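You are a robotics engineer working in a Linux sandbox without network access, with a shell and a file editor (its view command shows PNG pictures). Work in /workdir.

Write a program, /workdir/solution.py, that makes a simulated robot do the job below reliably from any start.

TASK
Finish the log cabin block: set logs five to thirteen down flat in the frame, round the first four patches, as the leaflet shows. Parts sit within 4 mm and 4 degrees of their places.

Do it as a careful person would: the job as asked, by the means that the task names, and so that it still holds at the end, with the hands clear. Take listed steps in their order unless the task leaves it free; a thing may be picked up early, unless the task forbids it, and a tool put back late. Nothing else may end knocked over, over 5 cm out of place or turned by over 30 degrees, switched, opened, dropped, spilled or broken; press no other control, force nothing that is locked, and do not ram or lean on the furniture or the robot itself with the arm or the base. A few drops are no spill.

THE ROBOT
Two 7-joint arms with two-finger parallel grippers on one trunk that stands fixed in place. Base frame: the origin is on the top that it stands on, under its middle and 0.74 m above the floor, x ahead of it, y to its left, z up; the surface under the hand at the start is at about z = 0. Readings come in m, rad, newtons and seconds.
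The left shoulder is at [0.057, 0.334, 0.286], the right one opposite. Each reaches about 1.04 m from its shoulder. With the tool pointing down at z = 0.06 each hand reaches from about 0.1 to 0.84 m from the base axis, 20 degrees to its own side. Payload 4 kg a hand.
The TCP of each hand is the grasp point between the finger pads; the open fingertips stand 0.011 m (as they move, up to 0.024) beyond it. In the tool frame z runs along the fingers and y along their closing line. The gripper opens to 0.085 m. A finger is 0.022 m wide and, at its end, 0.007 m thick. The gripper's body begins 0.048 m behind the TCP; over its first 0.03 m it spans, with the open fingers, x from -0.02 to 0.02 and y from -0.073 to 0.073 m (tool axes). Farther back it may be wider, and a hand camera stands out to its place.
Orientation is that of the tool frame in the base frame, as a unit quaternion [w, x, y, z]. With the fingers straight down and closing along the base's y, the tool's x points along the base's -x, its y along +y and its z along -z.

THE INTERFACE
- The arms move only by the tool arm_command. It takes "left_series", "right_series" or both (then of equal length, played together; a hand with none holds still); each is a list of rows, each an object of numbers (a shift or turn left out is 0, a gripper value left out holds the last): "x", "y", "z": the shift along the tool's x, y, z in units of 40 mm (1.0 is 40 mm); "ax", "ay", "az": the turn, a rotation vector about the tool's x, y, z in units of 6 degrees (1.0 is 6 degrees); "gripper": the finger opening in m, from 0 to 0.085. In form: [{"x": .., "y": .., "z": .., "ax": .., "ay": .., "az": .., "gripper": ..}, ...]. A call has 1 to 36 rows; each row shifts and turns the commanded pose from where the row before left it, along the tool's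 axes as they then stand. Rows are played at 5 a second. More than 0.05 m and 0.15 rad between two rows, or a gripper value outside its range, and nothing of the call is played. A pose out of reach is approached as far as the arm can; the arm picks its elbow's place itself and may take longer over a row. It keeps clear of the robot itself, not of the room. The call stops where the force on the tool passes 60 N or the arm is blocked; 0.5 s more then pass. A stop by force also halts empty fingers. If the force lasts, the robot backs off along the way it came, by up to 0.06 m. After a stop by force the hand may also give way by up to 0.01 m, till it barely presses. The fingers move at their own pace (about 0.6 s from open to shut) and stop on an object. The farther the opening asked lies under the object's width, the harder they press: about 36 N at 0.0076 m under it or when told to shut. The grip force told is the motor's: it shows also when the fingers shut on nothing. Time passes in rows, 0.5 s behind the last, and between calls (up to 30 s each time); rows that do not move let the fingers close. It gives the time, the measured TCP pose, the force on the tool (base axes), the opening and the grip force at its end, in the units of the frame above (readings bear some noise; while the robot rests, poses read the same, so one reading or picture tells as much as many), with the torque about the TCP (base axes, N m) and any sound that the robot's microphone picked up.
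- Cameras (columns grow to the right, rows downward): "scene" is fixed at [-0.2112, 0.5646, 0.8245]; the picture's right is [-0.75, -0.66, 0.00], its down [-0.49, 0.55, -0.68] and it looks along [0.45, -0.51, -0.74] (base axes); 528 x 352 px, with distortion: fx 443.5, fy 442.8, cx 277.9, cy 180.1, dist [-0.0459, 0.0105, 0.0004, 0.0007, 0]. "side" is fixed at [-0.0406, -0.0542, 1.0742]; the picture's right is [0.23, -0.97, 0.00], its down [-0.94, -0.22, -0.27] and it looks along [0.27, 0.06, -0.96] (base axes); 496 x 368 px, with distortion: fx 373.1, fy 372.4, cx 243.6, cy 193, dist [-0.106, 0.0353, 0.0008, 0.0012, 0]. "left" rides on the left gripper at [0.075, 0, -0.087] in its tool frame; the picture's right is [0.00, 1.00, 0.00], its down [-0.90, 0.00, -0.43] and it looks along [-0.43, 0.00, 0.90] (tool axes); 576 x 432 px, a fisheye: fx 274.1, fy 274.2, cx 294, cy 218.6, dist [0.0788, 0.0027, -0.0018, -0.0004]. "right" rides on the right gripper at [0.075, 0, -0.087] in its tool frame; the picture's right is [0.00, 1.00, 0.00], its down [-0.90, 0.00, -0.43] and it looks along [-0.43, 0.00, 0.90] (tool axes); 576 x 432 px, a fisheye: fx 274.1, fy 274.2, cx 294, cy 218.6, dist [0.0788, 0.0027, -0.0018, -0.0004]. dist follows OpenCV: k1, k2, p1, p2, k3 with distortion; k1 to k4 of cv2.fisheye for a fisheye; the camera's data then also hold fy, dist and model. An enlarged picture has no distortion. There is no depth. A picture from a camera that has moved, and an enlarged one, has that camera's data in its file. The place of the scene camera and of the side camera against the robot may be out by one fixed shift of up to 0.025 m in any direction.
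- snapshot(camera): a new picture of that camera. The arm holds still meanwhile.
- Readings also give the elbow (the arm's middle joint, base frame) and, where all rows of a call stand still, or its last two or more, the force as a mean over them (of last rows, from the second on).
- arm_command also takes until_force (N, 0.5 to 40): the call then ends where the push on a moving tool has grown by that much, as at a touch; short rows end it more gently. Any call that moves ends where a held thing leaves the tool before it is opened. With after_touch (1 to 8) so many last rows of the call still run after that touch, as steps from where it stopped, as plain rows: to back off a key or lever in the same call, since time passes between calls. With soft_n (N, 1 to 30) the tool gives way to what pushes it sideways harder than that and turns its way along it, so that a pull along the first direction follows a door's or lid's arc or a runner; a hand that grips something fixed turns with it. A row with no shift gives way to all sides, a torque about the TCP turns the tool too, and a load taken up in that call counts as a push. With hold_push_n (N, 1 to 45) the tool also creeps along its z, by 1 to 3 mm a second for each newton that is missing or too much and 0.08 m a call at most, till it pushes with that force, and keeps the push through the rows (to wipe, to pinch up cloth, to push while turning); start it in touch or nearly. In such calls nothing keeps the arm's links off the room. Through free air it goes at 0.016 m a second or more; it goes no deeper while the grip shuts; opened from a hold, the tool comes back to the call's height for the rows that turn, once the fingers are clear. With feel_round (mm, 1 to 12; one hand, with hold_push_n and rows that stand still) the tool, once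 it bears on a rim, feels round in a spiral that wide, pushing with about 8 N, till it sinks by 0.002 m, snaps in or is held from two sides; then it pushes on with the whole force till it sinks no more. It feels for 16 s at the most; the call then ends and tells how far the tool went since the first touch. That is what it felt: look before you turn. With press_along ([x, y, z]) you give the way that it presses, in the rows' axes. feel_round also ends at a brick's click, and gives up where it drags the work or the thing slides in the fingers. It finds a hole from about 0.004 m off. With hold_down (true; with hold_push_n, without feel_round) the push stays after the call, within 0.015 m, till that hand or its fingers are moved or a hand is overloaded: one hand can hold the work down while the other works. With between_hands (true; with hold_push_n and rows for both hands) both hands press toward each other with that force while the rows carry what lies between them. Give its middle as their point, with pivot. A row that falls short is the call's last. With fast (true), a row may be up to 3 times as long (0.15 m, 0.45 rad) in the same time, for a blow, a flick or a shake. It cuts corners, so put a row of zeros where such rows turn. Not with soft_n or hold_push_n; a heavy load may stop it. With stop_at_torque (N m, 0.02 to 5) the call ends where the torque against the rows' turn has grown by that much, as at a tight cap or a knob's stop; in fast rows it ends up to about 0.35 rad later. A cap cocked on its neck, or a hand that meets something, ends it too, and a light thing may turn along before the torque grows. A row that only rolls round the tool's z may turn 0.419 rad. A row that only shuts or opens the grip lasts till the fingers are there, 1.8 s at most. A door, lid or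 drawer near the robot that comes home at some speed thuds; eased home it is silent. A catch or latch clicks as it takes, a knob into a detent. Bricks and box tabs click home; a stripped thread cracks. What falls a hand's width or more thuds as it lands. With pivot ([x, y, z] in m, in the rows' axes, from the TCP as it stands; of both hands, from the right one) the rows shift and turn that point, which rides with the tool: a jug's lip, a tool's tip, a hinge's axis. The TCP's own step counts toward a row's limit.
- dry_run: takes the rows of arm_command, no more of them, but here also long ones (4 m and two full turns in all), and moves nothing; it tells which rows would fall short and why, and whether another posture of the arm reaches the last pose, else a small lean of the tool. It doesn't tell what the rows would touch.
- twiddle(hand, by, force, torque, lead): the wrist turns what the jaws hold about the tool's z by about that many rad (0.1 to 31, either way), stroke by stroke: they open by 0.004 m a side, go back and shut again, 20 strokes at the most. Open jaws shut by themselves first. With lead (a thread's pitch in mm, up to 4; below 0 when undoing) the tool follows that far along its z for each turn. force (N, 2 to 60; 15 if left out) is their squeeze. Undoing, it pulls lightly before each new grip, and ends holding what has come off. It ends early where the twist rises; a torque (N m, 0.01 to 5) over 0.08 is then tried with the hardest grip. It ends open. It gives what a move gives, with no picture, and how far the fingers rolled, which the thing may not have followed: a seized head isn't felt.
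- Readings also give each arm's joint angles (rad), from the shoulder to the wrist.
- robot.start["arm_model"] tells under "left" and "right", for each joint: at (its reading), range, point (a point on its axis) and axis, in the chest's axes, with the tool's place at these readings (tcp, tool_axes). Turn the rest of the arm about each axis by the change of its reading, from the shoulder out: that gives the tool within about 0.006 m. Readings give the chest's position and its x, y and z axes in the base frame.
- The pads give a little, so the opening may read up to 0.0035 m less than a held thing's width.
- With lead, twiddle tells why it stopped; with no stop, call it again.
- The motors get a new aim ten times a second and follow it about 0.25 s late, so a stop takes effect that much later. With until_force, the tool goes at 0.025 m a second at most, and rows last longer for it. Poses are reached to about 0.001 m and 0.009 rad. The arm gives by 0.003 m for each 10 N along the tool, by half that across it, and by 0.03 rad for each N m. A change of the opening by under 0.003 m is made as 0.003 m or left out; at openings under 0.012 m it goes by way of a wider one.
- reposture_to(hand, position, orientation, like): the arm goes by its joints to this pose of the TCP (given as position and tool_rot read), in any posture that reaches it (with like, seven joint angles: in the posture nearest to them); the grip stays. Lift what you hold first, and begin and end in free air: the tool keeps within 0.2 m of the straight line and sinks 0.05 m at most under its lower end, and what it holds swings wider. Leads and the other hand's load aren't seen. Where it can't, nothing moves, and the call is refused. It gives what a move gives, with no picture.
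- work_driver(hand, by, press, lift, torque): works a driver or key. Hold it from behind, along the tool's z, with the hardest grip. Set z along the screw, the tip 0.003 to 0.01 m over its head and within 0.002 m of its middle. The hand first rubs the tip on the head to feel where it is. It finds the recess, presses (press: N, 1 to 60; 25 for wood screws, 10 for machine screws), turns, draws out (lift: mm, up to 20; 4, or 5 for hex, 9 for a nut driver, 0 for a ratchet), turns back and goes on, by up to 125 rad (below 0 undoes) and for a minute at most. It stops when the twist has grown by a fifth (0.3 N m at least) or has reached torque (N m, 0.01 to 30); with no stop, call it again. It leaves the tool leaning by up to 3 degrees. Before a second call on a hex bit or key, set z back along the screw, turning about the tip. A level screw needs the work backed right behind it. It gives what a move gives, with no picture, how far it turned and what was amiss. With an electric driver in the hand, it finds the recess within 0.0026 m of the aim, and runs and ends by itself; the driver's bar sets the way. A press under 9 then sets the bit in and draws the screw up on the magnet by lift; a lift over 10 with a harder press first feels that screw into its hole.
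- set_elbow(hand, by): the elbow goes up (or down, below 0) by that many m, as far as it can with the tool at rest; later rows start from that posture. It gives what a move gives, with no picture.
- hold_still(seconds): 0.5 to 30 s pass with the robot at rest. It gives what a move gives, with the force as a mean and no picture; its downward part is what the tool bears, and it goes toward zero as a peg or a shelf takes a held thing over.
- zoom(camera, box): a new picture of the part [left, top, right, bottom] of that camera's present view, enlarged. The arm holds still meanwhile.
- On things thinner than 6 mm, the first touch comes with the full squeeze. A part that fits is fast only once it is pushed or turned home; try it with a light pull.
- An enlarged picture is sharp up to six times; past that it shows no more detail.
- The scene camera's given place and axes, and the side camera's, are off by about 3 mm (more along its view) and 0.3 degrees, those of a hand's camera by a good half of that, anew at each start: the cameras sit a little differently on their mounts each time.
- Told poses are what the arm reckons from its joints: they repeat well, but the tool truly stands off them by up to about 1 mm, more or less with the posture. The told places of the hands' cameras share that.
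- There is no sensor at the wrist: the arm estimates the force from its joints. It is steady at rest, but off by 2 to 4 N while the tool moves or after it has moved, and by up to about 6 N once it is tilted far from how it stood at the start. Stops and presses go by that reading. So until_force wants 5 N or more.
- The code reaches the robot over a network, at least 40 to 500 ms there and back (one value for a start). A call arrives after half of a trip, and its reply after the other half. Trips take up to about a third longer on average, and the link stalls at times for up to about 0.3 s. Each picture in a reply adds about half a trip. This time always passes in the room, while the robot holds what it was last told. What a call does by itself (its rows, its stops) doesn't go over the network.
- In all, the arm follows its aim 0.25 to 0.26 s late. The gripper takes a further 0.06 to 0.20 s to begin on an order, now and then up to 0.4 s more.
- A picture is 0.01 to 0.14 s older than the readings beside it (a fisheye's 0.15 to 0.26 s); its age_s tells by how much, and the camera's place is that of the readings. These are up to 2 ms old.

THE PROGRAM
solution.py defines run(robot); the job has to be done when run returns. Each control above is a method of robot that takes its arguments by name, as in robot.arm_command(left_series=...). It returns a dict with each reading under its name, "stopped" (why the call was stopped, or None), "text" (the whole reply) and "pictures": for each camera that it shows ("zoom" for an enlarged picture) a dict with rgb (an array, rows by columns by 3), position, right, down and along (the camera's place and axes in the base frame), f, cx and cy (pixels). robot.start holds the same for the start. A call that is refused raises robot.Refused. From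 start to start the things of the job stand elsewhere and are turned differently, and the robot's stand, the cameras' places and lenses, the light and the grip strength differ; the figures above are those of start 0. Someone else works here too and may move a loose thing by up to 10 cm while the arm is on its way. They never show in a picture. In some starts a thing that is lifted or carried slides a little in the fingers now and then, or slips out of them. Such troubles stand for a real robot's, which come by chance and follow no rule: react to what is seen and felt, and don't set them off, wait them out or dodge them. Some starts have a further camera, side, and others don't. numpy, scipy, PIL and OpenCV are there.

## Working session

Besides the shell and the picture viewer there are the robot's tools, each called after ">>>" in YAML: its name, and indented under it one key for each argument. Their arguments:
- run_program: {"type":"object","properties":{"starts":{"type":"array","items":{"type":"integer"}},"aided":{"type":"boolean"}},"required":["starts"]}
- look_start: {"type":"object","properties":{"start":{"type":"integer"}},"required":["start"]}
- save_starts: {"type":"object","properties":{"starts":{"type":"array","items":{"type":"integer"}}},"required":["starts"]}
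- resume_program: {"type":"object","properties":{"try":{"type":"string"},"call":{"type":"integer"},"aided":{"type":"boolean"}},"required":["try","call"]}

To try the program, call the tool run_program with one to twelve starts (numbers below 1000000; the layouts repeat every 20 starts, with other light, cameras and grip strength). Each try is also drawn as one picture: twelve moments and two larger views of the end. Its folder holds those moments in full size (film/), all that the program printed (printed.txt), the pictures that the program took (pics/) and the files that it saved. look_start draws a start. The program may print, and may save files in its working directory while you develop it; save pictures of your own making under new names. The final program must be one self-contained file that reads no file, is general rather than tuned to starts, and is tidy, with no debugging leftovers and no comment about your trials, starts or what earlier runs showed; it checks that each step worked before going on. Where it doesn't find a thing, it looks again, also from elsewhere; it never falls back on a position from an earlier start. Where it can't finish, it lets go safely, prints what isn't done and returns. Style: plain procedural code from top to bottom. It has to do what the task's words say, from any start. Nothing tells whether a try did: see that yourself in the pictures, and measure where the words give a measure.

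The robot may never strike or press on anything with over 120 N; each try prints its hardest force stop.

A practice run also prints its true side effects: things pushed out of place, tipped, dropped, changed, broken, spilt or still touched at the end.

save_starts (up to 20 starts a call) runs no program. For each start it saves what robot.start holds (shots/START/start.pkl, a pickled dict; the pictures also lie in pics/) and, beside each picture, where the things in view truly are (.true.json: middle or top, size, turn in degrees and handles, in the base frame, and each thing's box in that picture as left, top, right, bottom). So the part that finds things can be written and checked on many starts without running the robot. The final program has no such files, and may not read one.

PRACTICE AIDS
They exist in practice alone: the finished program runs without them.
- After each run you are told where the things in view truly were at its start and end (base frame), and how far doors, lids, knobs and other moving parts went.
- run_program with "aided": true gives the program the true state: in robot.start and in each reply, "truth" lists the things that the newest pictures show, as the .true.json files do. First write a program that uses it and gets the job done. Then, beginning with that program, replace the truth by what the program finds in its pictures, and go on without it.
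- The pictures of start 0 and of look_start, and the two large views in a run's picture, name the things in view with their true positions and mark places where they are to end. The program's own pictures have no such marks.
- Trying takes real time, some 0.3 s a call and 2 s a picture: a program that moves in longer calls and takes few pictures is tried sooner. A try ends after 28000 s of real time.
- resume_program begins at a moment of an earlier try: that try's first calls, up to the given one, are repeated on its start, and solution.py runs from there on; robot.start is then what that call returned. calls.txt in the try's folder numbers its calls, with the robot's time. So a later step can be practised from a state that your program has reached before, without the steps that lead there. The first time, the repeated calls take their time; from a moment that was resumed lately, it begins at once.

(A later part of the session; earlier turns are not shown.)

```bash
cd /workdir && cat src/c_plan.py src/d_move.py
```

```text
# ---------------------------------------------------------------- reach and clearance

def wrist_of(tool):
    return transform(tool, [0, 0, -WRIST])


def wrist_twist(hand, tool):
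    """How far the camera's side is turned from pointing away from the shoulder."""
    x, y, _ = wrist_of(tool) - SHOULDERS[hand]
    return wrap(yaw_of(tool) - np.arctan2(y, x))


def joints_for(hand, tool, near=np.zeros(7)):
    """The elbow-up joint angles for a tool pose that lie nearest to near, or None."""
    side = SIDES[hand]
    wrist = wrist_of(tool) - SHOULDERS[hand]
    span = norm(wrist)
    bend = (span ** 2 - UPPER_ARM ** 2 - FOREARM ** 2) / (2 * UPPER_ARM * FOREARM)
    if abs(bend) >= 1:
        return None
    elbow = np.arccos(bend)
    bearing = np.arctan2(wrist[1], wrist[0])
    lean = np.arccos(wrist[2] / span) - np.arctan2(FOREARM * np.sin(elbow), UPPER_ARM + FOREARM * bend)
    rest = turn(y=-lean - elbow) @ turn(z=-bearing) @ tool @ turn(z=np.pi)
    roll, tilt = np.arctan2(rest[1, 2], rest[0, 2]), np.arccos(np.clip(rest[2, 2], -1, 1))
    spin = yaw_of(turn(y=-tilt) @ turn(z=-roll) @ rest)
    options = [near + wrap(np.array([-side * bearing, lean, 0, elbow, side * a, b, side * c]) - near)
               for a, b, c in ((roll, tilt, spin), (roll + np.pi, -tilt, spin + np.pi))]
    joints = min(options, key=lambda option: abs(option[4] - near[4]))
    return joints if np.all((joints > JOINT_LOW) & (joints < JOINT_HIGH)) else None


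def link_spheres(hand, tool, elbow):
    """Spheres that stand for the hand and the forearm."""
    forearm = np.linspace(wrist_of(tool), elbow, 5)[1:]
    return (np.vstack([transform(tool, HAND_SPHERES[:, :3]), forearm]),
            np.r_[HAND_SPHERES[:, 3], np.full(len(forearm), 0.05)])


def room_distance(job, points):
    """The distance of points from the leaflet, the walls, the trunk and the arms' feet."""
    x, y, z = points.T
    depth, across, _ = transform(inv(job["leaflet"]), points).T
    over_face = (z * LEAFLET_DEPTH - depth * LEAFLET_HEIGHT) / np.hypot(LEAFLET_DEPTH, LEAFLET_HEIGHT)
    over = np.maximum(over_face, z - LEAFLET_HEIGHT)
    beside = np.abs(across) - LEAFLET_WIDTH / 2
    leaflet = np.hypot(np.maximum(over, 0), np.maximum(beside, 0)) + np.minimum(np.maximum(over, beside), 0)
    back, right = job["walls"]
    pole = np.hypot(x + 0.24 * (z - 0.11), y) - 0.02
    bracket = box_distance(points, shift(-0.015, 0, 0.104), [0.094, 0.023, 0.012])
    posts = [np.hypot(np.hypot(x - top[0], y - top[1]), np.maximum(z - top[2], 0)) - 0.05
             for top in ([0, 0, 0.06], *SHOULDERS.values())]
    return np.min([leaflet, back - x, y - right, pole, bracket, *posts], axis=0)


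def clearance(job, hand, tool, joints):
    """How far the hand and forearm stay from the room and from the other arm."""
    bearing, lean = -SIDES[hand] * joints[0], joints[1]
    elbow = SHOULDERS[hand] + transform(turn(z=bearing) @ turn(y=lean), [0, 0, UPPER_ARM])
    points, radii = link_spheres(hand, tool, elbow)
    other = other_hand(hand)
    other_elbow = np.array(job["reading"][other + "_elbow"])
    other_points, other_radii = link_spheres(other, job["aim"][other], other_elbow)
    other_points = np.vstack([other_points, np.linspace(SHOULDERS[other], other_elbow, 7)])
    other_radii = np.r_[other_radii, np.full(7, 0.055)]
    to_other = (norm(points[:, None] - other_points, axis=-1) - other_radii).min(axis=1) - 0.015
    return np.min(np.minimum(room_distance(job, points), to_other) - radii)


def path_clearance(job, hand, path):
    """The least clearance along a path of tool poses; -1 where the arm cannot follow it.

    A wrist that is nearly wound up counts as little clearance too.
    """
    least, joints = 1.0, np.zeros(7)
    for tool in path:
        joints = joints_for(hand, tool, joints)
        if joints is None:
            return -1.0
        least = min(least, clearance(job, hand, tool, joints), 0.05 * (3.25 - abs(joints[6])))
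    return least


def sweep(hand, start, end, bulge=0.0, lead=0.0, rise=0.0):
    """A path on which the wrist swings round the shoulder.

    It bulges outward and rises by so much; with lead it swings early, or late if below 0.
    """
    ends = []
    for tool in (start, end):
        x, y, z = wrist_of(tool) - SHOULDERS[hand]
        bearing = np.arctan2(y, x)
        ends.append(np.array([np.hypot(x, y), bearing, z, bearing + wrist_twist(hand, tool)]))
    change = ends[1] - ends[0]
    detour = np.array([bulge, lead * change[1], rise, lead * change[3]])
    tilt = rotation_vector(inv(start) @ turn(z=-change[3]) @ end)
    path = []
    for part in np.linspace(0, 1, 13):
        radius, bearing, z, yaw = ends[0] + part * change + 4 * part * (1 - part) * detour
        tool = turn(z=yaw - ends[0][3]) @ start @ turn(*(part * tilt))
        tool[:3, 3] = SHOULDERS[hand] + [radius * np.cos(bearing), radius * np.sin(bearing), z] + WRIST * tool[:3, 2]
        path.append(tool)
    return path


def carry_path(job, hand, number, grip, start, end):
    """The clearest low way for a held log from one tool pose to another, and its clearance."""
    outline = np.array(list(itertools.product(np.linspace(-1, 1, 5), (-1, 1), (-1, 1)))) * half_size(number)

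    def room_on(path):
        swept = np.vstack([transform(tool @ inv(grip), outline) for tool in path])
        return min(path_clearance(job, hand, path), room_distance(job, swept).min())

    enough = min(0.03, room_on([start]), room_on([end])) - 0.003
    best = None, -1.0
    for rise, lead, bulge in itertools.product((0, 0.06), (0, -0.25, 0.25), (0, -0.06, 0.06, -0.12)):
        if best[1] >= enough:
            break
        path = sweep(hand, start, end, bulge, lead, rise)
        room = room_on(path) - 0.2 * rise
        if room > best[1]:
            best = path, room
    return best


# ---------------------------------------------------------------- choosing a grip

def on_side(log):
    return abs(log[2, 1]) > abs(log[2, 2])


def fingertip_points(tool, opening):
    return transform(tool, [[x * FINGER_WIDTH / 2, side * (opening / 2 + y * FINGER_THICKNESS), fingertip(opening)]
                            for x in (-1, 0, 1) for y in (0, 1) for side in (-1, 1)])


def finger_room(job, number, tool, opening):
    """How far the open fingertips stay from the table and from all things but one log."""
    points = fingertip_points(tool, opening)
    return min(points[:, 2].min(), *(box_distance(points, *box).min() for box in other_boxes(job, number)))


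def grip_choices(number, log):
    """All grips across a log with its near end in the camera's view, the soundest first.

    A grip is the tool's pose in the log's axes. A deep one holds best; pitch about the
    closing line brings logs near an arm's foot into reach.
    """
    half = half_size(number)[0]
    width, height = (HEIGHT, WIDTH) if on_side(log) else (WIDTH, HEIGHT)
    upright = turn(x=-np.pi / 2 * np.sign(roll_of(log)) * on_side(log))
    choices = []
    for offset, degrees, depth in itertools.product(np.arange(-0.08, 0.081, 0.01), range(-30, 41, 5), (0.0125, 0.0065)):
        pitch = np.radians(degrees)
        tips = height / 2 - depth + FINGER_WIDTH / 2 * abs(np.sin(pitch))
        grip = hand_down(offset, 0, tips, 0) @ turn(y=pitch) @ shift(z=-fingertip(width))
        near_end = transform(inv(grip @ CAMERA_MOUNT), [half, 0, height / 2])
        if abs(offset) < 0.7 * half and -near_end[1] < 0.86 * near_end[2] and (depth > 0.01 or abs(degrees) <= 15):
            cost = (offset / 0.025) ** 2 + abs(offset) / 0.03 + (degrees / 18) ** 2 + abs(degrees) / 15
            cost += max(-degrees, 0) / 15 + 6 * (depth < 0.01)
            choices += [(cost, upright @ turn(z=facing) @ grip) for facing in (0, np.pi)]
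    return sorted(choices, key=lambda choice: choice[0])


def taking_pose(log, grip):
    """The tool's pose to take a log. It leans sideways only so far; the jaws right the log by the rest."""
    roll = wrap(roll_of(log), np.pi / 2)
    return log @ turn(x=np.clip(roll, -0.35, 0.35) - roll) @ grip


def lifted_pose(log):
    """A log's pose at carrying height, level on the face that it lies on."""
    return at_height(levelled(log), CARRY_Z) @ turn(x=roll_of(log) - wrap(roll_of(log), np.pi / 2))


def plan_transfer(job, number, goal):
    """The best hand, grip and opening to take a log to a goal, or None if no hand can get there.

    Its "fingers" is the room that they have beside the log; with none, the log has to be freed first.
    """
    log = job["logs"][number]
    width = HEIGHT if on_side(log) else WIDTH
    best, best_cost = None, np.inf
    for grip_cost, grip in grip_choices(number, log):
        if grip_cost >= best_cost:
            break
        take, lifted = taking_pose(log, grip), lifted_pose(log) @ grip
        fingers, opening = max((min(finger_room(job, number, take, width + gap), 0.003) - loss, width + gap)
                               for gap, loss in ((0.012, 0), (0.006, 0.001)))
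        grip_cost += 1500 * (0.003 - fingers) if fingers > 0 else 30
        for hand in SIDES:
            if grip_cost >= best_cost or any(hand == used and norm(take - tool) < 0.012 for used, tool in job["barred"]):
                continue
            take_room = path_clearance(job, hand, [take, lifted, shift(z=0.09) @ take])
            for end_for_end in (np.eye(4), turn(z=np.pi)) if take_room > 0.004 else ():
                put = goal @ end_for_end @ grip
                over = shift(z=CARRY_Z - goal[2, 3]) @ put
                room = min(take_room, path_clearance(job, hand, [put, shift(z=0.04) @ over]))
                reach = max(norm(wrist_of(tool) - SHOULDERS[hand]) for tool in (take, over))
                twist = abs(wrist_twist(hand, over) - wrist_twist(hand, take))
                cost = grip_cost + 12 * max(reach - 0.55, 0) + 0.2 * twist ** 2
                if room < 0.004 or cost >= best_cost:
                    continue
                room = min(room, carry_path(job, hand, number, grip, lifted, over)[1])
                cost += 150 * max(0.025 - room, 0)
                if room >= 0.004 and cost < best_cost:
                    best_cost = cost
                    best = dict(hand=hand, grip=grip, width=width, opening=opening, fingers=fingers,
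                                end_for_end=end_for_end)
    return best


# ---------------------------------------------------------------- moving

def other_hand(hand):
    return "left" if hand == "right" else "right"


def measured_tool(job, hand):
    w, x, y, z = job["reading"][hand + "_tool_rot"]
    pose = shift(*job["reading"][hand + "_position"])
    pose[:3, :3] = Rotation.from_quat([x, y, z, w]).as_matrix()
    return pose


def rows_through(start, path, step):
    """The rows that take the tool through a path in straight pieces."""
    rows, pose = [], start
    for goal in path:
        travel, rotation = goal[:3, 3] - pose[:3, 3], rotation_vector(inv(pose) @ goal)
        count = int(max(norm(travel) / step, norm(rotation) / 0.12)) + 1
        for _ in range(count):
            numbers = np.r_[pose[:3, :3].T @ travel / 0.04, rotation / np.radians(6)] / count
            rows.append(dict(zip(("x", "y", "z", "ax", "ay", "az"), numbers.tolist())))
            pose = shift(*travel / count) @ pose @ turn(*rotation / count)
    return rows


def move(job, hand, path, step=0.025, **options):
    """Moves the tool through a path; tells whether it arrived."""
    rows = rows_through(job["aim"][hand], path, step)
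    for first in range(0, len(rows), 36):
        job["reading"] = job["robot"].arm_command(**{hand + "_series": rows[first:first + 36]}, **options)
        if job["reading"]["stopped"] or "out of reach" in job["reading"]["text"]:
            break
    tool = measured_tool(job, hand)
    miss = np.inf if job["reading"]["stopped"] else norm(tool[:3, 3] - path[-1][:3, 3])
    job["aim"][hand] = path[-1] if miss < 0.0015 else tool
    return miss < 0.004


def set_opening(job, hand, opening):
    job["reading"] = job["robot"].arm_command(**{hand + "_series": [{"gripper": opening}]})


def holds(job, hand, width):
    return abs(job["reading"][hand + "_width"] - width) < 0.004 and job["reading"][hand + "_grasp_force"] > 8


def reposture(job, hand, tool, may_split=True):
    """Goes by the joints into the elbow-up posture at a tool pose; tells whether it arrived."""
    x, y, z, w = Rotation.from_matrix(tool[:3, :3]).as_quat()
    like = np.clip(joints_for(hand, tool), -3.04, 3.04)
    try:
        job["reading"] = job["robot"].reposture_to(
            hand=hand, position=tool[:3, 3].tolist(), orientation=[w, x, y, z], like=like.tolist())
    except job["robot"].Refused:
        halfway = at_height(sweep(hand, job["aim"][hand], tool)[6], 0.34)
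        return (may_split and path_clearance(job, hand, [halfway]) > 0
                and reposture(job, hand, halfway, False) and reposture(job, hand, tool, False))
    arrived = not job["reading"]["stopped"] and norm(measured_tool(job, hand)[:3, 3] - tool[:3, 3]) < 0.004
    job["aim"][hand] = tool if arrived else measured_tool(job, hand)
    return arrived


def poses_above(job, hand, tool):
    """The clear poses straight above a tool pose, the highest first."""
    column = [at_height(tool, z) for z in (0.3, 0.25, 0.2, 0.16, 0.13) if z > tool[2, 3]] + [tool]
    return [pose for index, pose in enumerate(column) if path_clearance(job, hand, column[index:]) > 0]


def rise(job, hand):
    """Lifts the hand straight up out of the things on the table."""
    tool = job["aim"][hand]
    if tool[2, 3] < 0.24 and job["leaflet"] is not None:
        goal = [*poses_above(job, hand, tool), at_height(tool, max(tool[2, 3], 0.15))][0]
        move(job, hand, [goal], step=0.035)


def park(job, hand):
    """Takes the hand high over its own half of the table, from where its camera sees all of it."""
    side = SIDES[hand]
    tool = hand_down(0.34, 0.3 * side, 0.5, side * np.pi / 2)
    if norm(job["aim"][hand] - tool) > 0.01:
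        rise(job, hand)
        if not reposture(job, hand, tool):
            raise Trouble(f"the {hand} hand did not get back up")
        set_opening(job, hand, WIDE_OPEN)


def go_to(job, hand, tool):
    """Brings the empty hand to a tool pose above the things on the table; tells whether it arrived."""
    park(job, other_hand(hand))
    start = job["aim"][hand]
    near = norm(start[:3, 3] - tool[:3, 3]) < 0.12 and norm(rotation_vector(inv(start) @ tool)) < 0.6
    if near and path_clearance(job, hand, sweep(hand, start, tool)) > 0:
        return move(job, hand, [at_height(start, max(start[2, 3], tool[2, 3])), tool])
    rise(job, hand)
    for above in poses_above(job, hand, tool):
        if reposture(job, hand, above):
            return above is tool or move(job, hand, [tool], step=0.035)
    return False
```

```bash
cd /workdir && cat src/e_main.py
```

```text
# ---------------------------------------------------------------- taking stock

def note_frame(job, rough):
    """Takes a rough pose of the frame only if it shows that the frame has been moved."""
    if job["frame"] is None or mismatch(job["frame"], rough, np.array([RIM_OUTER, RIM_OUTER, 0])) > 0.012:
        job["frame"] = rough


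def take_stock(job, views):
    """Finds the frame, the leaflet, the trays and the loose logs; tells whether the first two were seen."""
    score, frame = find_frame(views, np.eye(4) if job["frame"] is None else job["frame"])
    leaflet = find_leaflet(views)
    if score < 0.5 or leaflet is None:
        return False
    note_frame(job, frame)
    job.update(leaflet=leaflet, walls=find_walls(views), trays=find_trays(views), logs={})
    matches = [(*find_log(job, views, number), number) for number in LOGS if number not in job["laid"]]
    for score, pose, number in sorted(matches, key=lambda match: -match[0]):
        taken = any(box_distance(pose[:3, 3], other, half_size(n)) < 0.005 for n, other in job["logs"].items())
        if score > (0.8 if len(views) == 2 else 0.55) and not taken:
            fields = [outline_fields(job, view, number) for view in views]
            spread = np.array([0.004, 0.004, 0, 0, 0, 0.07])
            job["logs"][number] = fit_log(views, fields, number, pose, spread, other_boxes(job, number))[1]
    return True


def survey(job, number):
    """Looks over the table from above, and from more places until a log is found."""
    for hand in SIDES:
        park(job, hand)
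    views = [look(job, hand) for hand in SIDES]
    lookouts = [(0.25, 0.12, 0.36, 0), (0.44, 0.3, 0.42, 0.5)]
    while not (take_stock(job, views) and number in job["logs"]):
        if not lookouts:
            raise Trouble(f"log {number}, the frame or the leaflet was not found")
        x, y, z, yaw = lookouts.pop(0)
        for hand, side in SIDES.items():
            if reposture(job, hand, hand_down(x, side * y, z, side * yaw)):
                views.append(look(job, hand))
            park(job, hand)


def calibrate(job, hand):
    """Measures how a hand's camera sits on its mount, from views of the frame from three sides."""
    for _ in range(3):
        views = []
        for quarter in (-1, 0, 1):
            column = [hand_down(*job["frame"][:2, 3], z, SIDES[hand] * quarter * np.pi / 2) for z in (0.19, 0.25, 0.32)]
            clear = [tool for tool in column if path_clearance(job, hand, [tool]) > 0.01]
            if clear and go_to(job, hand, clear[0]):
                views.append(look(job, hand))
        if len(views) > 1:
            frame, mount, share = fit_frame(views, job["frame"], [], mount_spread=0.002)
            if share > 0.8:
                job["mount"][hand] = job["mount"][hand] @ mount
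                job["frame"] = with_pink_patch_toward_y(views[0], at_height(levelled(frame), 0), mount)
                return
        survey(job, min(LOGS))
    raise Trouble(f"the {hand} camera did not get a steady view of the frame")


def track_frame(job, views, boxes):
    """Measures the frame in close views from one hand; tells whether it was seen well."""
    fits = [fit_frame(views, start, cloth_boxes({**job, "frame": start}, None) + boxes)
            for start in (job["frame"], find_frame(views, job["frame"])[1])]
    frame, _, share = max(fits, key=lambda fit: fit[2])
    if share > 0.45:
        job["frame"] = at_height(levelled(frame), 0)
    return share > 0.45


def by_frame(job, log):
    return abs((inv(job["frame"]) @ log)[:2, 3]).max() < RIM_OUTER + WIDTH


def inspect(job, hand, number, guess, reach):
    """Measures a log under the raised hand from two sides. Where it is not seen, its pose is forgotten."""
    middle, views = job["aim"][hand], []
    set_opening(job, hand, WIDE_OPEN)
    for side in (-1, 1):
        tools = [at_height(middle @ shift(y=side * step), middle[2, 3]) for step in (0.045, 0.03, 0.015)]
        move(job, hand, [next((tool for tool in tools if path_clearance(job, hand, [tool]) > 0.005), middle)])
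        views.append(look(job, hand))
    job["logs"].pop(number, None)
    if by_frame(job, guess):
        track_frame(job, views, [(guess, half_size(number))])
    pose = resting_pose(job, views, number, guess, reach)
    if pose is None and reach < 0.02:
        pose = resting_pose(job, views, number, guess, 0.025)
    if pose is not None:
        job["logs"][number] = pose


# ---------------------------------------------------------------- taking a log

def in_place(job, number):
    log, place = job["logs"].get(number), place_of(job["frame"], number)
    return log is not None and mismatch(same_way(log, place), place, half_size(number)) < 0.003


def leans(log):
    return abs(log[2, 2]) < 0.9995


def free_spots(job, number):
    """Clear spots on the trays or the table for a log to lie flat, the nearest first."""
    log, boxes = job["logs"][number], other_boxes(job, number)
    outline = np.mgrid[-1:1:15j, -1:1:7j, 0:1].reshape(3, -1).T * (half_size(number) + [0.012, 0.04, 0])
    spots = []
    for x, y, z, yaw in itertools.product(np.arange(0.2, 0.5, 0.03), np.arange(-0.45, 0.46, 0.03), (0, TRAY_Z),
                                          [yaw_of(pose) for pose in (log, log @ turn(z=np.pi / 2))]):
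        points = transform(flat_pose(x, y, z + 0.002, yaw), outline)
        gaps = np.min([box_distance(points, *box) for box in boxes], axis=0)
        if gaps.min() > 0 and (z == 0 or gaps.max() < 0.003) and room_distance(job, points).min() > 0.03:
            spots.append(flat_pose(x, y, z + HEIGHT / 2, yaw))
    return sorted(spots, key=lambda spot: mismatch(spot, levelled(log), half_size(number)))


def make_plan(job, number, aside):
    """A transfer to the log's place, or else to a free spot: to set it aside or to tip it off its side."""
    log, goals = job["logs"][number], [place_of(job["frame"], number)]
    if on_side(log):
        tipped = shift(z=0.011) @ turn(x=np.sign(roll_of(log)) * np.radians(50))
        goals = [spot @ tipped for spot in free_spots(job, number)]
    elif aside:
        goals = free_spots(job, number)
    for goal in goals[:12]:
        plan = plan_transfer(job, number, goal)
        if plan:
            return {**plan, "goal": goal}
    del job["logs"][number]
    raise Trouble(f"no hand can take log {number} where it lies")


def approach(job, number, aside):
    """Brings a hand over a log and measures the log, until the plan suits how it lies."""
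    for _ in range(4):
        expected, plan = job["logs"][number], make_plan(job, number, aside)
        hand, tool = plan["hand"], taking_pose(expected, plan["grip"])
        if not go_to(job, hand, shift(z=0.09) @ tool):
            job["barred"].append((hand, tool))
            raise Trouble(f"the hand did not get over log {number}")
        set_opening(job, hand, plan["opening"])
        plain = not leans(expected) and not by_frame(job, expected)
        log = resting_pose(job, [look(job, hand)], number, expected, 0.008) if plain else None
        if log is None or leans(log):
            inspect(job, hand, number, expected, 0.008)
            if number not in job["logs"]:
                raise Trouble(f"log {number} is not where it was")
            log = same_way(job["logs"][number], expected)
        job["logs"][number] = log
        change = mismatch(expected, log, half_size(number))
        room = finger_room(job, number, taking_pose(log, plan["grip"]), plan["opening"])
        if change < 0.004 and room > plan["fingers"] - 0.001 or change < 0.015 and room > 0.002:
            return plan
    raise Trouble(f"log {number} did not lie still")


def grasp(job, number, plan):
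    """Looks once more from close by, then takes the log and lifts it."""
    hand, log = plan["hand"], job["logs"][number]
    move(job, hand, [shift(z=0.09) @ taking_pose(log, plan["grip"])])
    set_opening(job, hand, plan["opening"])
    move(job, hand, [shift(z=0.025) @ taking_pose(log, plan["grip"])])
    view = look(job, hand)
    spread = np.array([0.002, 0.002, 0, 0, 0, 0.02])
    again = fit_log([view], [outline_fields(job, view, number)], number, log, spread)[1]
    if mismatch(log, again, half_size(number)) > 0.004 or not log_is_there(job, [view], number, again):
        raise Trouble(f"log {number} was moved")
    tool = taking_pose(again, plan["grip"])
    move(job, hand, [tool @ shift(z=-0.018), tool], step=0.005, until_force=8)
    if norm(measured_tool(job, hand)[:3, 3] - tool[:3, 3]) > 0.0025:
        job["barred"].append((hand, tool))
        raise Trouble(f"the fingers met something beside log {number}")
    set_opening(job, hand, plan["width"] - 0.011)
    if not holds(job, hand, plan["width"]):
        job["barred"].append((hand, tool))
        raise Trouble(f"the fingers did not close on log {number}")
    del job["logs"][number]
    path = [shift(z=0.015) @ tool, lifted_pose(again) @ plan["grip"]]
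    if not move(job, hand, path, step=0.012) or not holds(job, hand, plan["width"]):
        raise Trouble(f"log {number} did not come up")


def grip_seen(job, view, number, grip):
    """The grip as a view shows it, if the log sits clearly otherwise in the fingers than thought."""
    tool, fields = job["aim"][view["hand"]], [outline_fields(job, view, number)]
    thought = tool @ inv(grip)
    score, seen = fit_log([view], fields, number, thought, np.array([0.002, 0, 0.002, 0, 0.03, 0]))
    before = outline_scores(view, fields[0], log_edges(number), thought[None])[0]
    return inv(seen) @ tool if score > before + 500 else grip


# ---------------------------------------------------------------- setting a log down

def carry(job, number, plan, goal):
    """Carries the held log to above a goal."""
    hand = plan["hand"]
    over = shift(z=CARRY_Z - goal[2, 3]) @ goal @ plan["end_for_end"] @ plan["grip"]
    path, room = carry_path(job, hand, number, plan["grip"], job["aim"][hand], over)
    if room <= 0:
        raise Trouble(f"there is no clear way for log {number}")
    for part in (path[1:7], path[7:]):
        if not move(job, hand, part) or not holds(job, hand, plan["width"]):
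            raise Trouble(f"log {number} did not get to its place")
        if abs(job["reading"][hand + "_joint angles"][2]) > 0.35:
            job["reading"] = job["robot"].set_elbow(hand=hand, by=0.2)


def line_up(job, number, plan):
    """Brings the held log over its place and looks, until the frame is seen well and stands still."""
    hand, lift = plan["hand"], 0.0
    carry(job, number, plan, place_of(job["frame"], number))
    for _ in range(8):
        view, before = look(job, hand), place_of(job["frame"], number)
        if not holds(job, hand, WIDTH):
            raise Trouble(f"log {number} slipped out")
        plan["grip"] = grip_seen(job, view, number, plan["grip"])
        held = job["aim"][hand] @ inv(plan["grip"]), half_size(number) + 0.002
        if not track_frame(job, [view], [held]):
            lift = min(lift + 0.03, 0.09)
            if not move(job, hand, [shift(z=CARRY_Z + lift - held[0][2, 3]) @ job["aim"][hand]]):
                break
            score, rough = find_frame([view, look(job, other_hand(hand))], job["frame"])
            if score > 0.35:
                note_frame(job, rough)
        elif mismatch(before, place_of(job["frame"], number), half_size(number)) < 0.0025:
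            return
        if mismatch(before, place_of(job["frame"], number), half_size(number)) > 0.012:
            carry(job, number, plan, place_of(job["frame"], number))
    raise Trouble(f"log {number} could not be lined up with its place")


def set_in(job, number, plan):
    """Lowers the log beside its neighbour till the fingertips are just above the block, and lets it sink in."""
    hand, place = plan["hand"], place_of(job["frame"], number)
    tool = place @ plan["end_for_end"] @ plan["grip"]
    tool = shift(z=TOP_Z + 0.001 - fingertip_points(tool, WIDTH)[:, 2].min()) @ tool
    outward = place[:3, 1]
    if not move(job, hand, [shift(*0.0012 * outward + [0, 0, 0.012]) @ tool], step=0.012, until_force=12):
        raise Trouble(f"log {number} did not get down to its place")
    move(job, hand, [shift(*0.001 * outward) @ tool, shift(*-0.0002 * outward) @ tool], step=0.003, until_force=8)
    set_opening(job, hand, WIDTH + 0.003)
    set_opening(job, hand, WIDTH + 0.012)


def set_aside(job, number, plan):
    """Sets the log down at the plan's goal. One that was taken on its side leans there so that it falls flat."""
    hand = plan["hand"]
    carry(job, number, plan, plan["goal"])
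    move(job, hand, [plan["goal"] @ plan["end_for_end"] @ plan["grip"]], step=0.006, until_force=10)
    set_opening(job, hand, plan["width"] + 0.012)
    move(job, hand, [job["aim"][hand] @ shift(z=-0.04)], step=0.012)
    move(job, hand, [lifted_pose(plan["goal"] @ plan["end_for_end"]) @ plan["grip"]])


def let_go(job, hand):
    """Sets down what the hand still holds, opens it, and raises it."""
    if holds(job, hand, WIDTH) or holds(job, hand, HEIGHT):
        move(job, hand, [at_height(job["aim"][hand], 0.028)], step=0.005, until_force=8)
        set_opening(job, hand, job["reading"][hand + "_width"] + 0.01)
    if job["aim"][hand][2, 3] < 0.13:
        move(job, hand, [at_height(job["aim"][hand], 0.145)])


def transfer(job, number, plan, aside):
    """Takes a log, sets it in its place or aside, and looks where it has come to lie."""
    hand, reach = plan["hand"], 0.02
    try:
        grasp(job, number, plan)
        if aside or plan["width"] == HEIGHT:
            set_aside(job, number, plan)
        else:
            plan["grip"] = grip_seen(job, look(job, hand), number, plan["grip"])
            line_up(job, number, plan)
            set_in(job, number, plan)
            reach = 0.004
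    except Trouble as trouble:
        print(trouble)
    guess = job["logs"].get(number, job["aim"][hand] @ inv(plan["grip"]))
    let_go(job, hand)
    inspect(job, hand, number, guess, reach)


# ---------------------------------------------------------------- sliding a log that the fingers cannot take

def slide_goal(job, number, aside):
    """The log's place if it can slide there, or else the nearest pose at which the fingers have room."""
    log, half, boxes = job["logs"][number], half_size(number), other_boxes(job, number)
    start = at_height(levelled(log), transform(log, CORNERS * half)[:, 2].min() + HEIGHT / 2)
    outline = box_edges(half - [0, 0, 0.003], 0.005)[0]

    def way_is_free(step):
        poses = [moved(start, part * np.array(step)) for part in np.linspace(0, 1, 9)]
        gaps = [min(box_distance(transform(pose, outline), *box).min() for box in boxes) for pose in poses]
        return gaps[-1] > -0.0005 and min(gaps) > min(gaps[0], 0) - 0.002

    place = same_way(place_of(job["frame"], number), start)
    home = inv(start) @ place
    if not aside and mismatch(start, place, half) < 0.06 and way_is_free([*home[:2, 3], 0, 0, 0, yaw_of(home)]):
        return place
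    grips = [hand_down(part * half[0], 0, 0.0015 + fingertip(WIDTH), 0) for part in (-0.4, 0, 0.4)]
    for step in sorted(itertools.product(np.arange(-0.1, 0.101, 0.01), np.arange(-0.02, 0.021, 0.004)), key=norm):
        goal = start @ shift(*step)
        room = max(finger_room(job, number, goal @ grip, WIDTH + 0.012) for grip in grips)
        if norm(step) > 0.003 and room > 0.001 and way_is_free([*step, 0, 0, 0, 0]):
            return goal
    raise Trouble(f"log {number} is hemmed in")


def slide(job, number, aside):
    """Slides a log under the open fingertips, which press lightly on its top, and looks where it lies then."""
    log, goal, opening = job["logs"][number], slide_goal(job, number, aside), 0.06
    top = transform(log, CORNERS * [opening / 2, WIDTH / 2, HEIGHT / 2])[:, 2].max()
    choices = []
    for hand, side in itertools.product(SIDES, (-1, 1)):
        start, end = (hand_down(*pose[:2, 3], top + fingertip(opening), yaw_of(pose) + side * np.pi / 2)
                      for pose in (log, goal))
        room = min(path_clearance(job, hand, [shift(z=0.09) @ start, start, end, shift(z=0.09) @ end]), 0.02)
        choices.append((room + 0.001 * (job["aim"][hand][2, 3] < 0.3), room, hand, start, end))
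    _, room, hand, start, end = max(choices, key=lambda choice: choice[0])
    if room <= 0 or not go_to(job, hand, shift(z=0.09) @ start):
        raise Trouble(f"no hand can slide log {number}")
    set_opening(job, hand, opening)
    move(job, hand, [shift(z=0.005) @ start], step=0.015, until_force=12)
    move(job, hand, [shift(z=-0.012) @ start], step=0.002, until_force=5)
    if job["reading"]["stopped"]:
        end = at_height(end, job["aim"][hand][2, 3])
        move(job, hand, [job["aim"][hand], end, end, end], step=0.002, hold_push_n=7)
    let_go(job, hand)
    inspect(job, hand, number, goal, 0.008)


# ---------------------------------------------------------------- the job

def work_on(job, number, aside=False):
    """Works on a log until it is seen in its place, or aside if that is asked; tells whether it was."""
    job["barred"] = []
    for _ in range(6):
        try:
            if number not in job["logs"]:
                survey(job, number)
            plan = approach(job, number, aside)
            if in_place(job, number):
                pass
            elif plan["fingers"] > 0.0005:
                transfer(job, number, plan, aside)
            else:
                slide(job, number, aside)
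        except Trouble as trouble:
            print(trouble)
        if in_place(job, number):
            del job["logs"][number]
            job["laid"].append(number)
            return True
        if aside and number in job["logs"] and not by_frame(job, job["logs"][number]):
            return True
    return False


def lay(job, number):
    """Lays a log. If it does not go in, it is set aside while the logs round its place are put right."""
    job["logs"].pop(number, None)
    for _ in range(3):
        if number in job["laid"] or work_on(job, number):
            return
        if work_on(job, number, aside=True):
            for earlier in job["laid"][-4:]:
                job["laid"].remove(earlier)
                job["logs"][earlier] = place_of(job["frame"], earlier)
                if not work_on(job, earlier):
                    raise Trouble(f"log {earlier} did not get back into its place")
    raise Trouble(f"log {number} did not get into its place")


def run(robot):
    job = dict(robot=robot, reading=robot.start, table={}, mount={hand: np.eye(4) for hand in SIDES},
               frame=None, leaflet=None, logs={}, laid=[], barred=[])
    job["aim"] = {hand: measured_tool(job, hand) for hand in SIDES}
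    try:
        survey(job, min(LOGS))
        for hand in SIDES:
            calibrate(job, hand)
        for number in LOGS:
            lay(job, number)
        for hand in SIDES:
            park(job, hand)
    except (Trouble, robot.Refused) as trouble:
        print(f"Stopped: {trouble}. Not laid: logs {[number for number in LOGS if number not in job['laid']]}.")
        for hand in SIDES:
            let_go(job, hand)
```

```bash
cd /workdir && cat mk.sh ed.py src/x_log.py src/x_drop.py && cat cv.py rr.sh t23.py t24.py t26.py && ls && ls runs 2>/dev/null | head -30
```

```text
#!/bin/sh
cd /workdir
cat src/a_head.py src/b_see.py src/b_find.py src/b_fit.py src/c_plan.py src/d_move.py src/e_main.py > solution.py
for x in "$@"; do cat src/$x.py >> solution.py; done
python3 -m py_compile solution.py && wc -l solution.py
def sub(f,a,b):
    s=open(f).read(); assert s.count(a)==1,(f,a,s.count(a)); open(f,'w').write(s.replace(a,b))
def between(f,a,b,new):
    s=open(f).read(); i=s.index(a); j=s.index(b,i) if b else len(s); open(f,'w').write(s[:i]+new+s[j:])
A,B,Fi,F,C,D,M=[f'src/{x}.py' for x in('a_head','b_see','b_find','b_fit','c_plan','d_move','e_main')]


import pickle, time, traceback, sys, copy
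NAMES={5:'dotted log',6:'pale dotted log',7:'pale flowered log',8:'checked log',9:'flowered log',10:'pale striped log',11:'plain log',12:'dark striped log',13:'dark leafy log'}
G={}
class Rec:
    def __init__(s,robot): s.r=robot; s.start=robot.start; s.Refused=robot.Refused; s.log=[]; s.T={}; s.note(robot.start)
    def note(s,r):
        for t in r.get('truth') or []: s.T[t['name']]=t
    def __getattr__(s,name):
        def f(**kw):
            fr=sys._getframe(1); st=[]; n=None; job=None
            while fr and fr.f_code.co_name!='run':
                st.append(fr.f_code.co_name); n=n or fr.f_locals.get('number'); job=job or fr.f_locals.get('job'); fr=fr.f_back
            tag=f"{n} "+'<'.join(x for x in st if x not in('look','move','work_on','lay','<listcomp>','set_opening','reposture','wrapped'))
            try: r=getattr(s.r,name)(**kw)
            except s.r.Refused as ex:
                s.log.append(dict(call=name,tag=tag,kw=kw,refused=str(ex))); raise
            s.note(r); e=dict(call=name,tag=tag,kw=kw,reply={k:v for k,v in r.items() if k!='pictures'})
            if name=='snapshot' and job: e['extra']=copy.deepcopy({k:v for k,v in job.items() if k!='robot'})
            s.log.append(e); return r
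        return f
def spy(name):
    fn=globals()[name]
    def wrapped(*a,**k):
        r=fn(*a,**k)
        G['R'].log.append(dict(call='spy',tag=name,args=copy.deepcopy([x for x in a if isinstance(x,(int,float,str,np.ndarray))]),result=copy.deepcopy(r))); return r
    globals()[name]=wrapped
for _n in('resting_pose','resting_fits','log_shows','make_plan','grip_seen','fit_frame','find_log','find_frame','in_place','slide_goal'): spy(_n)
_run=run
def run(robot):
    G['R']=R=Rec(robot); t0=time.time()
    try: _run(R)
    except Exception: traceback.print_exc()
    pickle.dump(R.log,open('log.pkl','wb')); print('real',round(time.time()-t0))


# test harness: the first carry of each log ends in a drop somewhere in or near the frame
_line_up=line_up; DONE=set()
def line_up(job, number, plan):
    if number in DONE: return _line_up(job, number, plan)
    DONE.add(number); R=job['robot']; hand=plan['hand']
    rng=np.random.default_rng([SEED,number,int(abs(R.start['left_position'][1])*1e4),int(abs(R.start['right_joint angles'][0])*1e3)])
    place=place_of(job['frame'],number); kind=rng.choice(KINDS)
    for _ in range(30):
        u=lambda a:rng.uniform(-a,a)
        if kind=='near': goal=place@flat_pose(u(.008),u(.008),0,u(.06))
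        if kind=='mid': goal=place@flat_pose(u(.03),u(.03),0,u(.3))
        if kind=='far': goal=place@flat_pose(u(.08),u(.1),0,u(.8))
        if kind=='side': goal=place@flat_pose(u(.04),u(.06),0,u(.3))
        over=shift(z=CARRY_Z-goal[2,3])@goal@plan['end_for_end']@plan['grip']
        if carry_path(job,hand,number,plan['grip'],job['aim'][hand],over)[1]>0.01: break
    carry(job,number,plan,goal)
    if kind=='side':
        t=shift(z=0.01)@job['aim'][hand]@inv(plan['grip'])@turn(x=rng.choice([-1,1])*0.8)@plan['grip']
        if path_clearance(job,hand,[t])>0.01: move(job,hand,[t])
    set_opening(job,hand,0.045); move(job,hand,[shift(z=0.02)@job['aim'][hand]]); set_opening(job,hand,0.02)
    t=shift(u(.025),u(.025))@lifted_pose(goal@plan['end_for_end']@turn(z=u(.15)))@plan['grip']; t=shift(z=0.02)@t
    if path_clearance(job,hand,[t])>0.01: move(job,hand,[t])
    raise Trouble(f'D{number}{kind}')
SEED=1; KINDS=['near','near','mid','mid','far','side']
from off import *
def load(name):
    c=pickle.load(open(f'cases/{name}.pkl','rb')); c['V']=[view_of(c['job'],s) for s in c['shots']]; return c
def crop(v,im,pose,r=110,k=2):
    p=project(v,pose[None,:3,3])[0].round().astype(int); im=cv2.copyMakeBorder(im,r,r,r,r,0)
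    return cv2.resize(im[p[1]:p[1]+2*r,p[0]:p[0]+2*r],None,fx=k,fy=k,interpolation=cv2.INTER_CUBIC)
if __name__=='__main__':
    ims=[]
    for name in sys.argv[1:]:
        c=load(name); P=tp(c['t'])
        for v in c['V']:
            ims.append(crop(v,v['rgb'],P,k=1.6))
            ims.append(crop(v,draw(v,c['got'],half_size(c['n']),(0,0,255)) if c['got'] is not None else v['rgb'],P,k=1.6))
    show(ims,4)
export OMP_NUM_THREADS=1 OPENBLAS_NUM_THREADS=1
python3 t23.py 0 2 "$@" & python3 t23.py 1 2 "$@"; wait; python3 t24.py
# refit the logged cases; args: part nparts [filter] ; env Q
from cv import *
import glob,os
src=open('src/e_main.py').read(); exec(src[src.index('def track_frame'):src.index('def inspect')])
if os.environ.get('Q'): Q[:]=eval(os.environ['Q'])
np.set_printoptions(precision=1); part,parts=map(int,sys.argv[1:3]); out=[]; t0=time.time()
names=[os.path.basename(f)[:-4] for f in sorted(glob.glob('cases/*.pkl'))]
if len(sys.argv)>3: names=[n for n in names if any(a in n for a in sys.argv[3:])]
for name in names[part::parts]:
    c=pickle.load(open(f'cases/{name}.pkl','rb')); job,n=c['job'],c['n']; P=tp(c['t'])
    if len(c['shots'])<2 or not(by_frame(job,P) or c['t']['tilt']%180): continue
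    V=[view_of(job,s) for s in c['shots']]; Ft=at_height(tp(c['T']['block frame']),0)
    track_frame(job,V,[(c['guess'],half_size(n))])
    guess=c['guess'] if norm(c['guess'][:2,3]-P[:2,3])<3*c['reach']+0.002 else P
    fits=resting_fits(job,V,n,guess,c['reach'])
    out.append(dict(name=name,n=n,P=P,tilt=min(c['t']['tilt'],180-c['t']['tilt']),fits=fits,frame=job['frame'],Ft=Ft,q=[log_shows(job,V,n,max(fits,key=lambda f:f[0])[1])]))
pickle.dump(out,open(f'res{part}.pkl','wb')); print(len(out),time.time()-t0)
from off import *
np.set_printoptions(precision=1)
R=sorted(sum((pickle.load(open(f'res{i}.pkl','rb')) for i in(0,1)),[]),key=lambda r:r['name']); E=[]; G=[]
for r in R:
    s=np.array([f[0] for f in r['fits']]); k=2+s[2:].argmax(); tl=lambda p:np.degrees(np.arccos(min(1,abs(p[2,2]))))
    P=shift(*(r['frame'][:3,3]-r['Ft'][:3,3]))@r['P']
    def d(p): D=inv(P)@levelled(p); return np.r_[D[:3,3]*1e3,np.degrees(wrap(yaw_of(D),np.pi))]
    if r['tilt']==0:
        e=d(r['fits'][0][1]); E.append(e); g=s[k]-s[0] if tl(r['fits'][k][1])>1.8 else 0; G.append(g)
        if norm(e[:3])>2 or g>200 or s[1]>s[0]-200 or r['q'][0][1]<0.25: print(r['name'],r['n'],'flat',e,round(s[0]),(s[1:]-s[0]).round(),'t%.0f'%tl(r['fits'][k][1]),np.array(r['q'][0])*10)
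    else:
        k=1 if r['tilt']==90 else k
        print(r['name'],r['n'],'T',r['tilt'],'t%.0f'%tl(r['fits'][k][1]),d(r['fits'][k][1]),round(s[0]),(s[1:]-s[0]).round(),np.array(r['q'][0])*10)
E=np.array(E); np.set_printoptions(precision=2); print(len(E),'rms',np.sqrt((E**2).mean(0)),'med',np.median(abs(E),0),'gain',np.percentile(G,[50,90,100]))
from cv import *
R=sorted(sum((pickle.load(open(f'res{i}.pkl','rb')) for i in(0,1)),[]),key=lambda r:r['name']); import collections; A=collections.defaultdict(list)
tl=lambda p:np.degrees(np.arccos(min(1,abs(p[2,2]))))
for r in R:
    c=load(r['name']); a=np.array([views_agree(c['V'],r['n'],p) for _,p in r['fits']]); s=np.array([f[0] for f in r['fits']]); t=np.array([tl(p) for _,p in r['fits']])
    if r['tilt']==0: A[r['n']].append(a[0])
    if r['tilt'] or (s-s[0])[t>1.8].max()>150: print(r['name'],r['n'],'T',r['tilt'],t.round(),(s-s[0]).round(),a)
for n in sorted(A): print(n,len(A[n]),np.percentile(A[n],[0,20,50]))
__pycache__
cases
cases.py
cv.py
ds.py
ed.py
ev.py
ev2.py
ev3.py
ex_base.py
fcases.pkl
fcases.py
geo.npy
geo.py
kin.py
lg.py
lg2.py
lg3.py
lib.py
mk.sh
mkjob.py
mont.py
o1
o2
off.py
pics
res0.pkl
res1.pkl
rr.sh
runs
sc.sh
sc0.pkl
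sc1.pkl
shots
solution.py
src
src_bak1
start0
t.py
t1.py
t10.py
t11.py
t12.py
t13.py
t14.py
t15.py
t16.py
t17.py
t18.py
t19.py
t2.py
t20.py
t21.py
t22.py
t23.py
t24.py
t25.py
t26.py
t27.py
t28.py
t3.py
t4.py
t5.py
t6.py
t7.py
t8.py
t9.py
tab.py
tab.txt
v
002_start1
003_start0
004_start0
005_start0
006_start0
007_start12
008_start22
008_start23
008_start26
008_start29
008_start32
008_start35
009_start40
009_start41
010_start40
010_start41
010_start43
010_start44
010_start46
010_start47
011_start40
011_start43
012_start43
013_start42
013_start45
013_start48
013_start49
013_start51
013_start53
```

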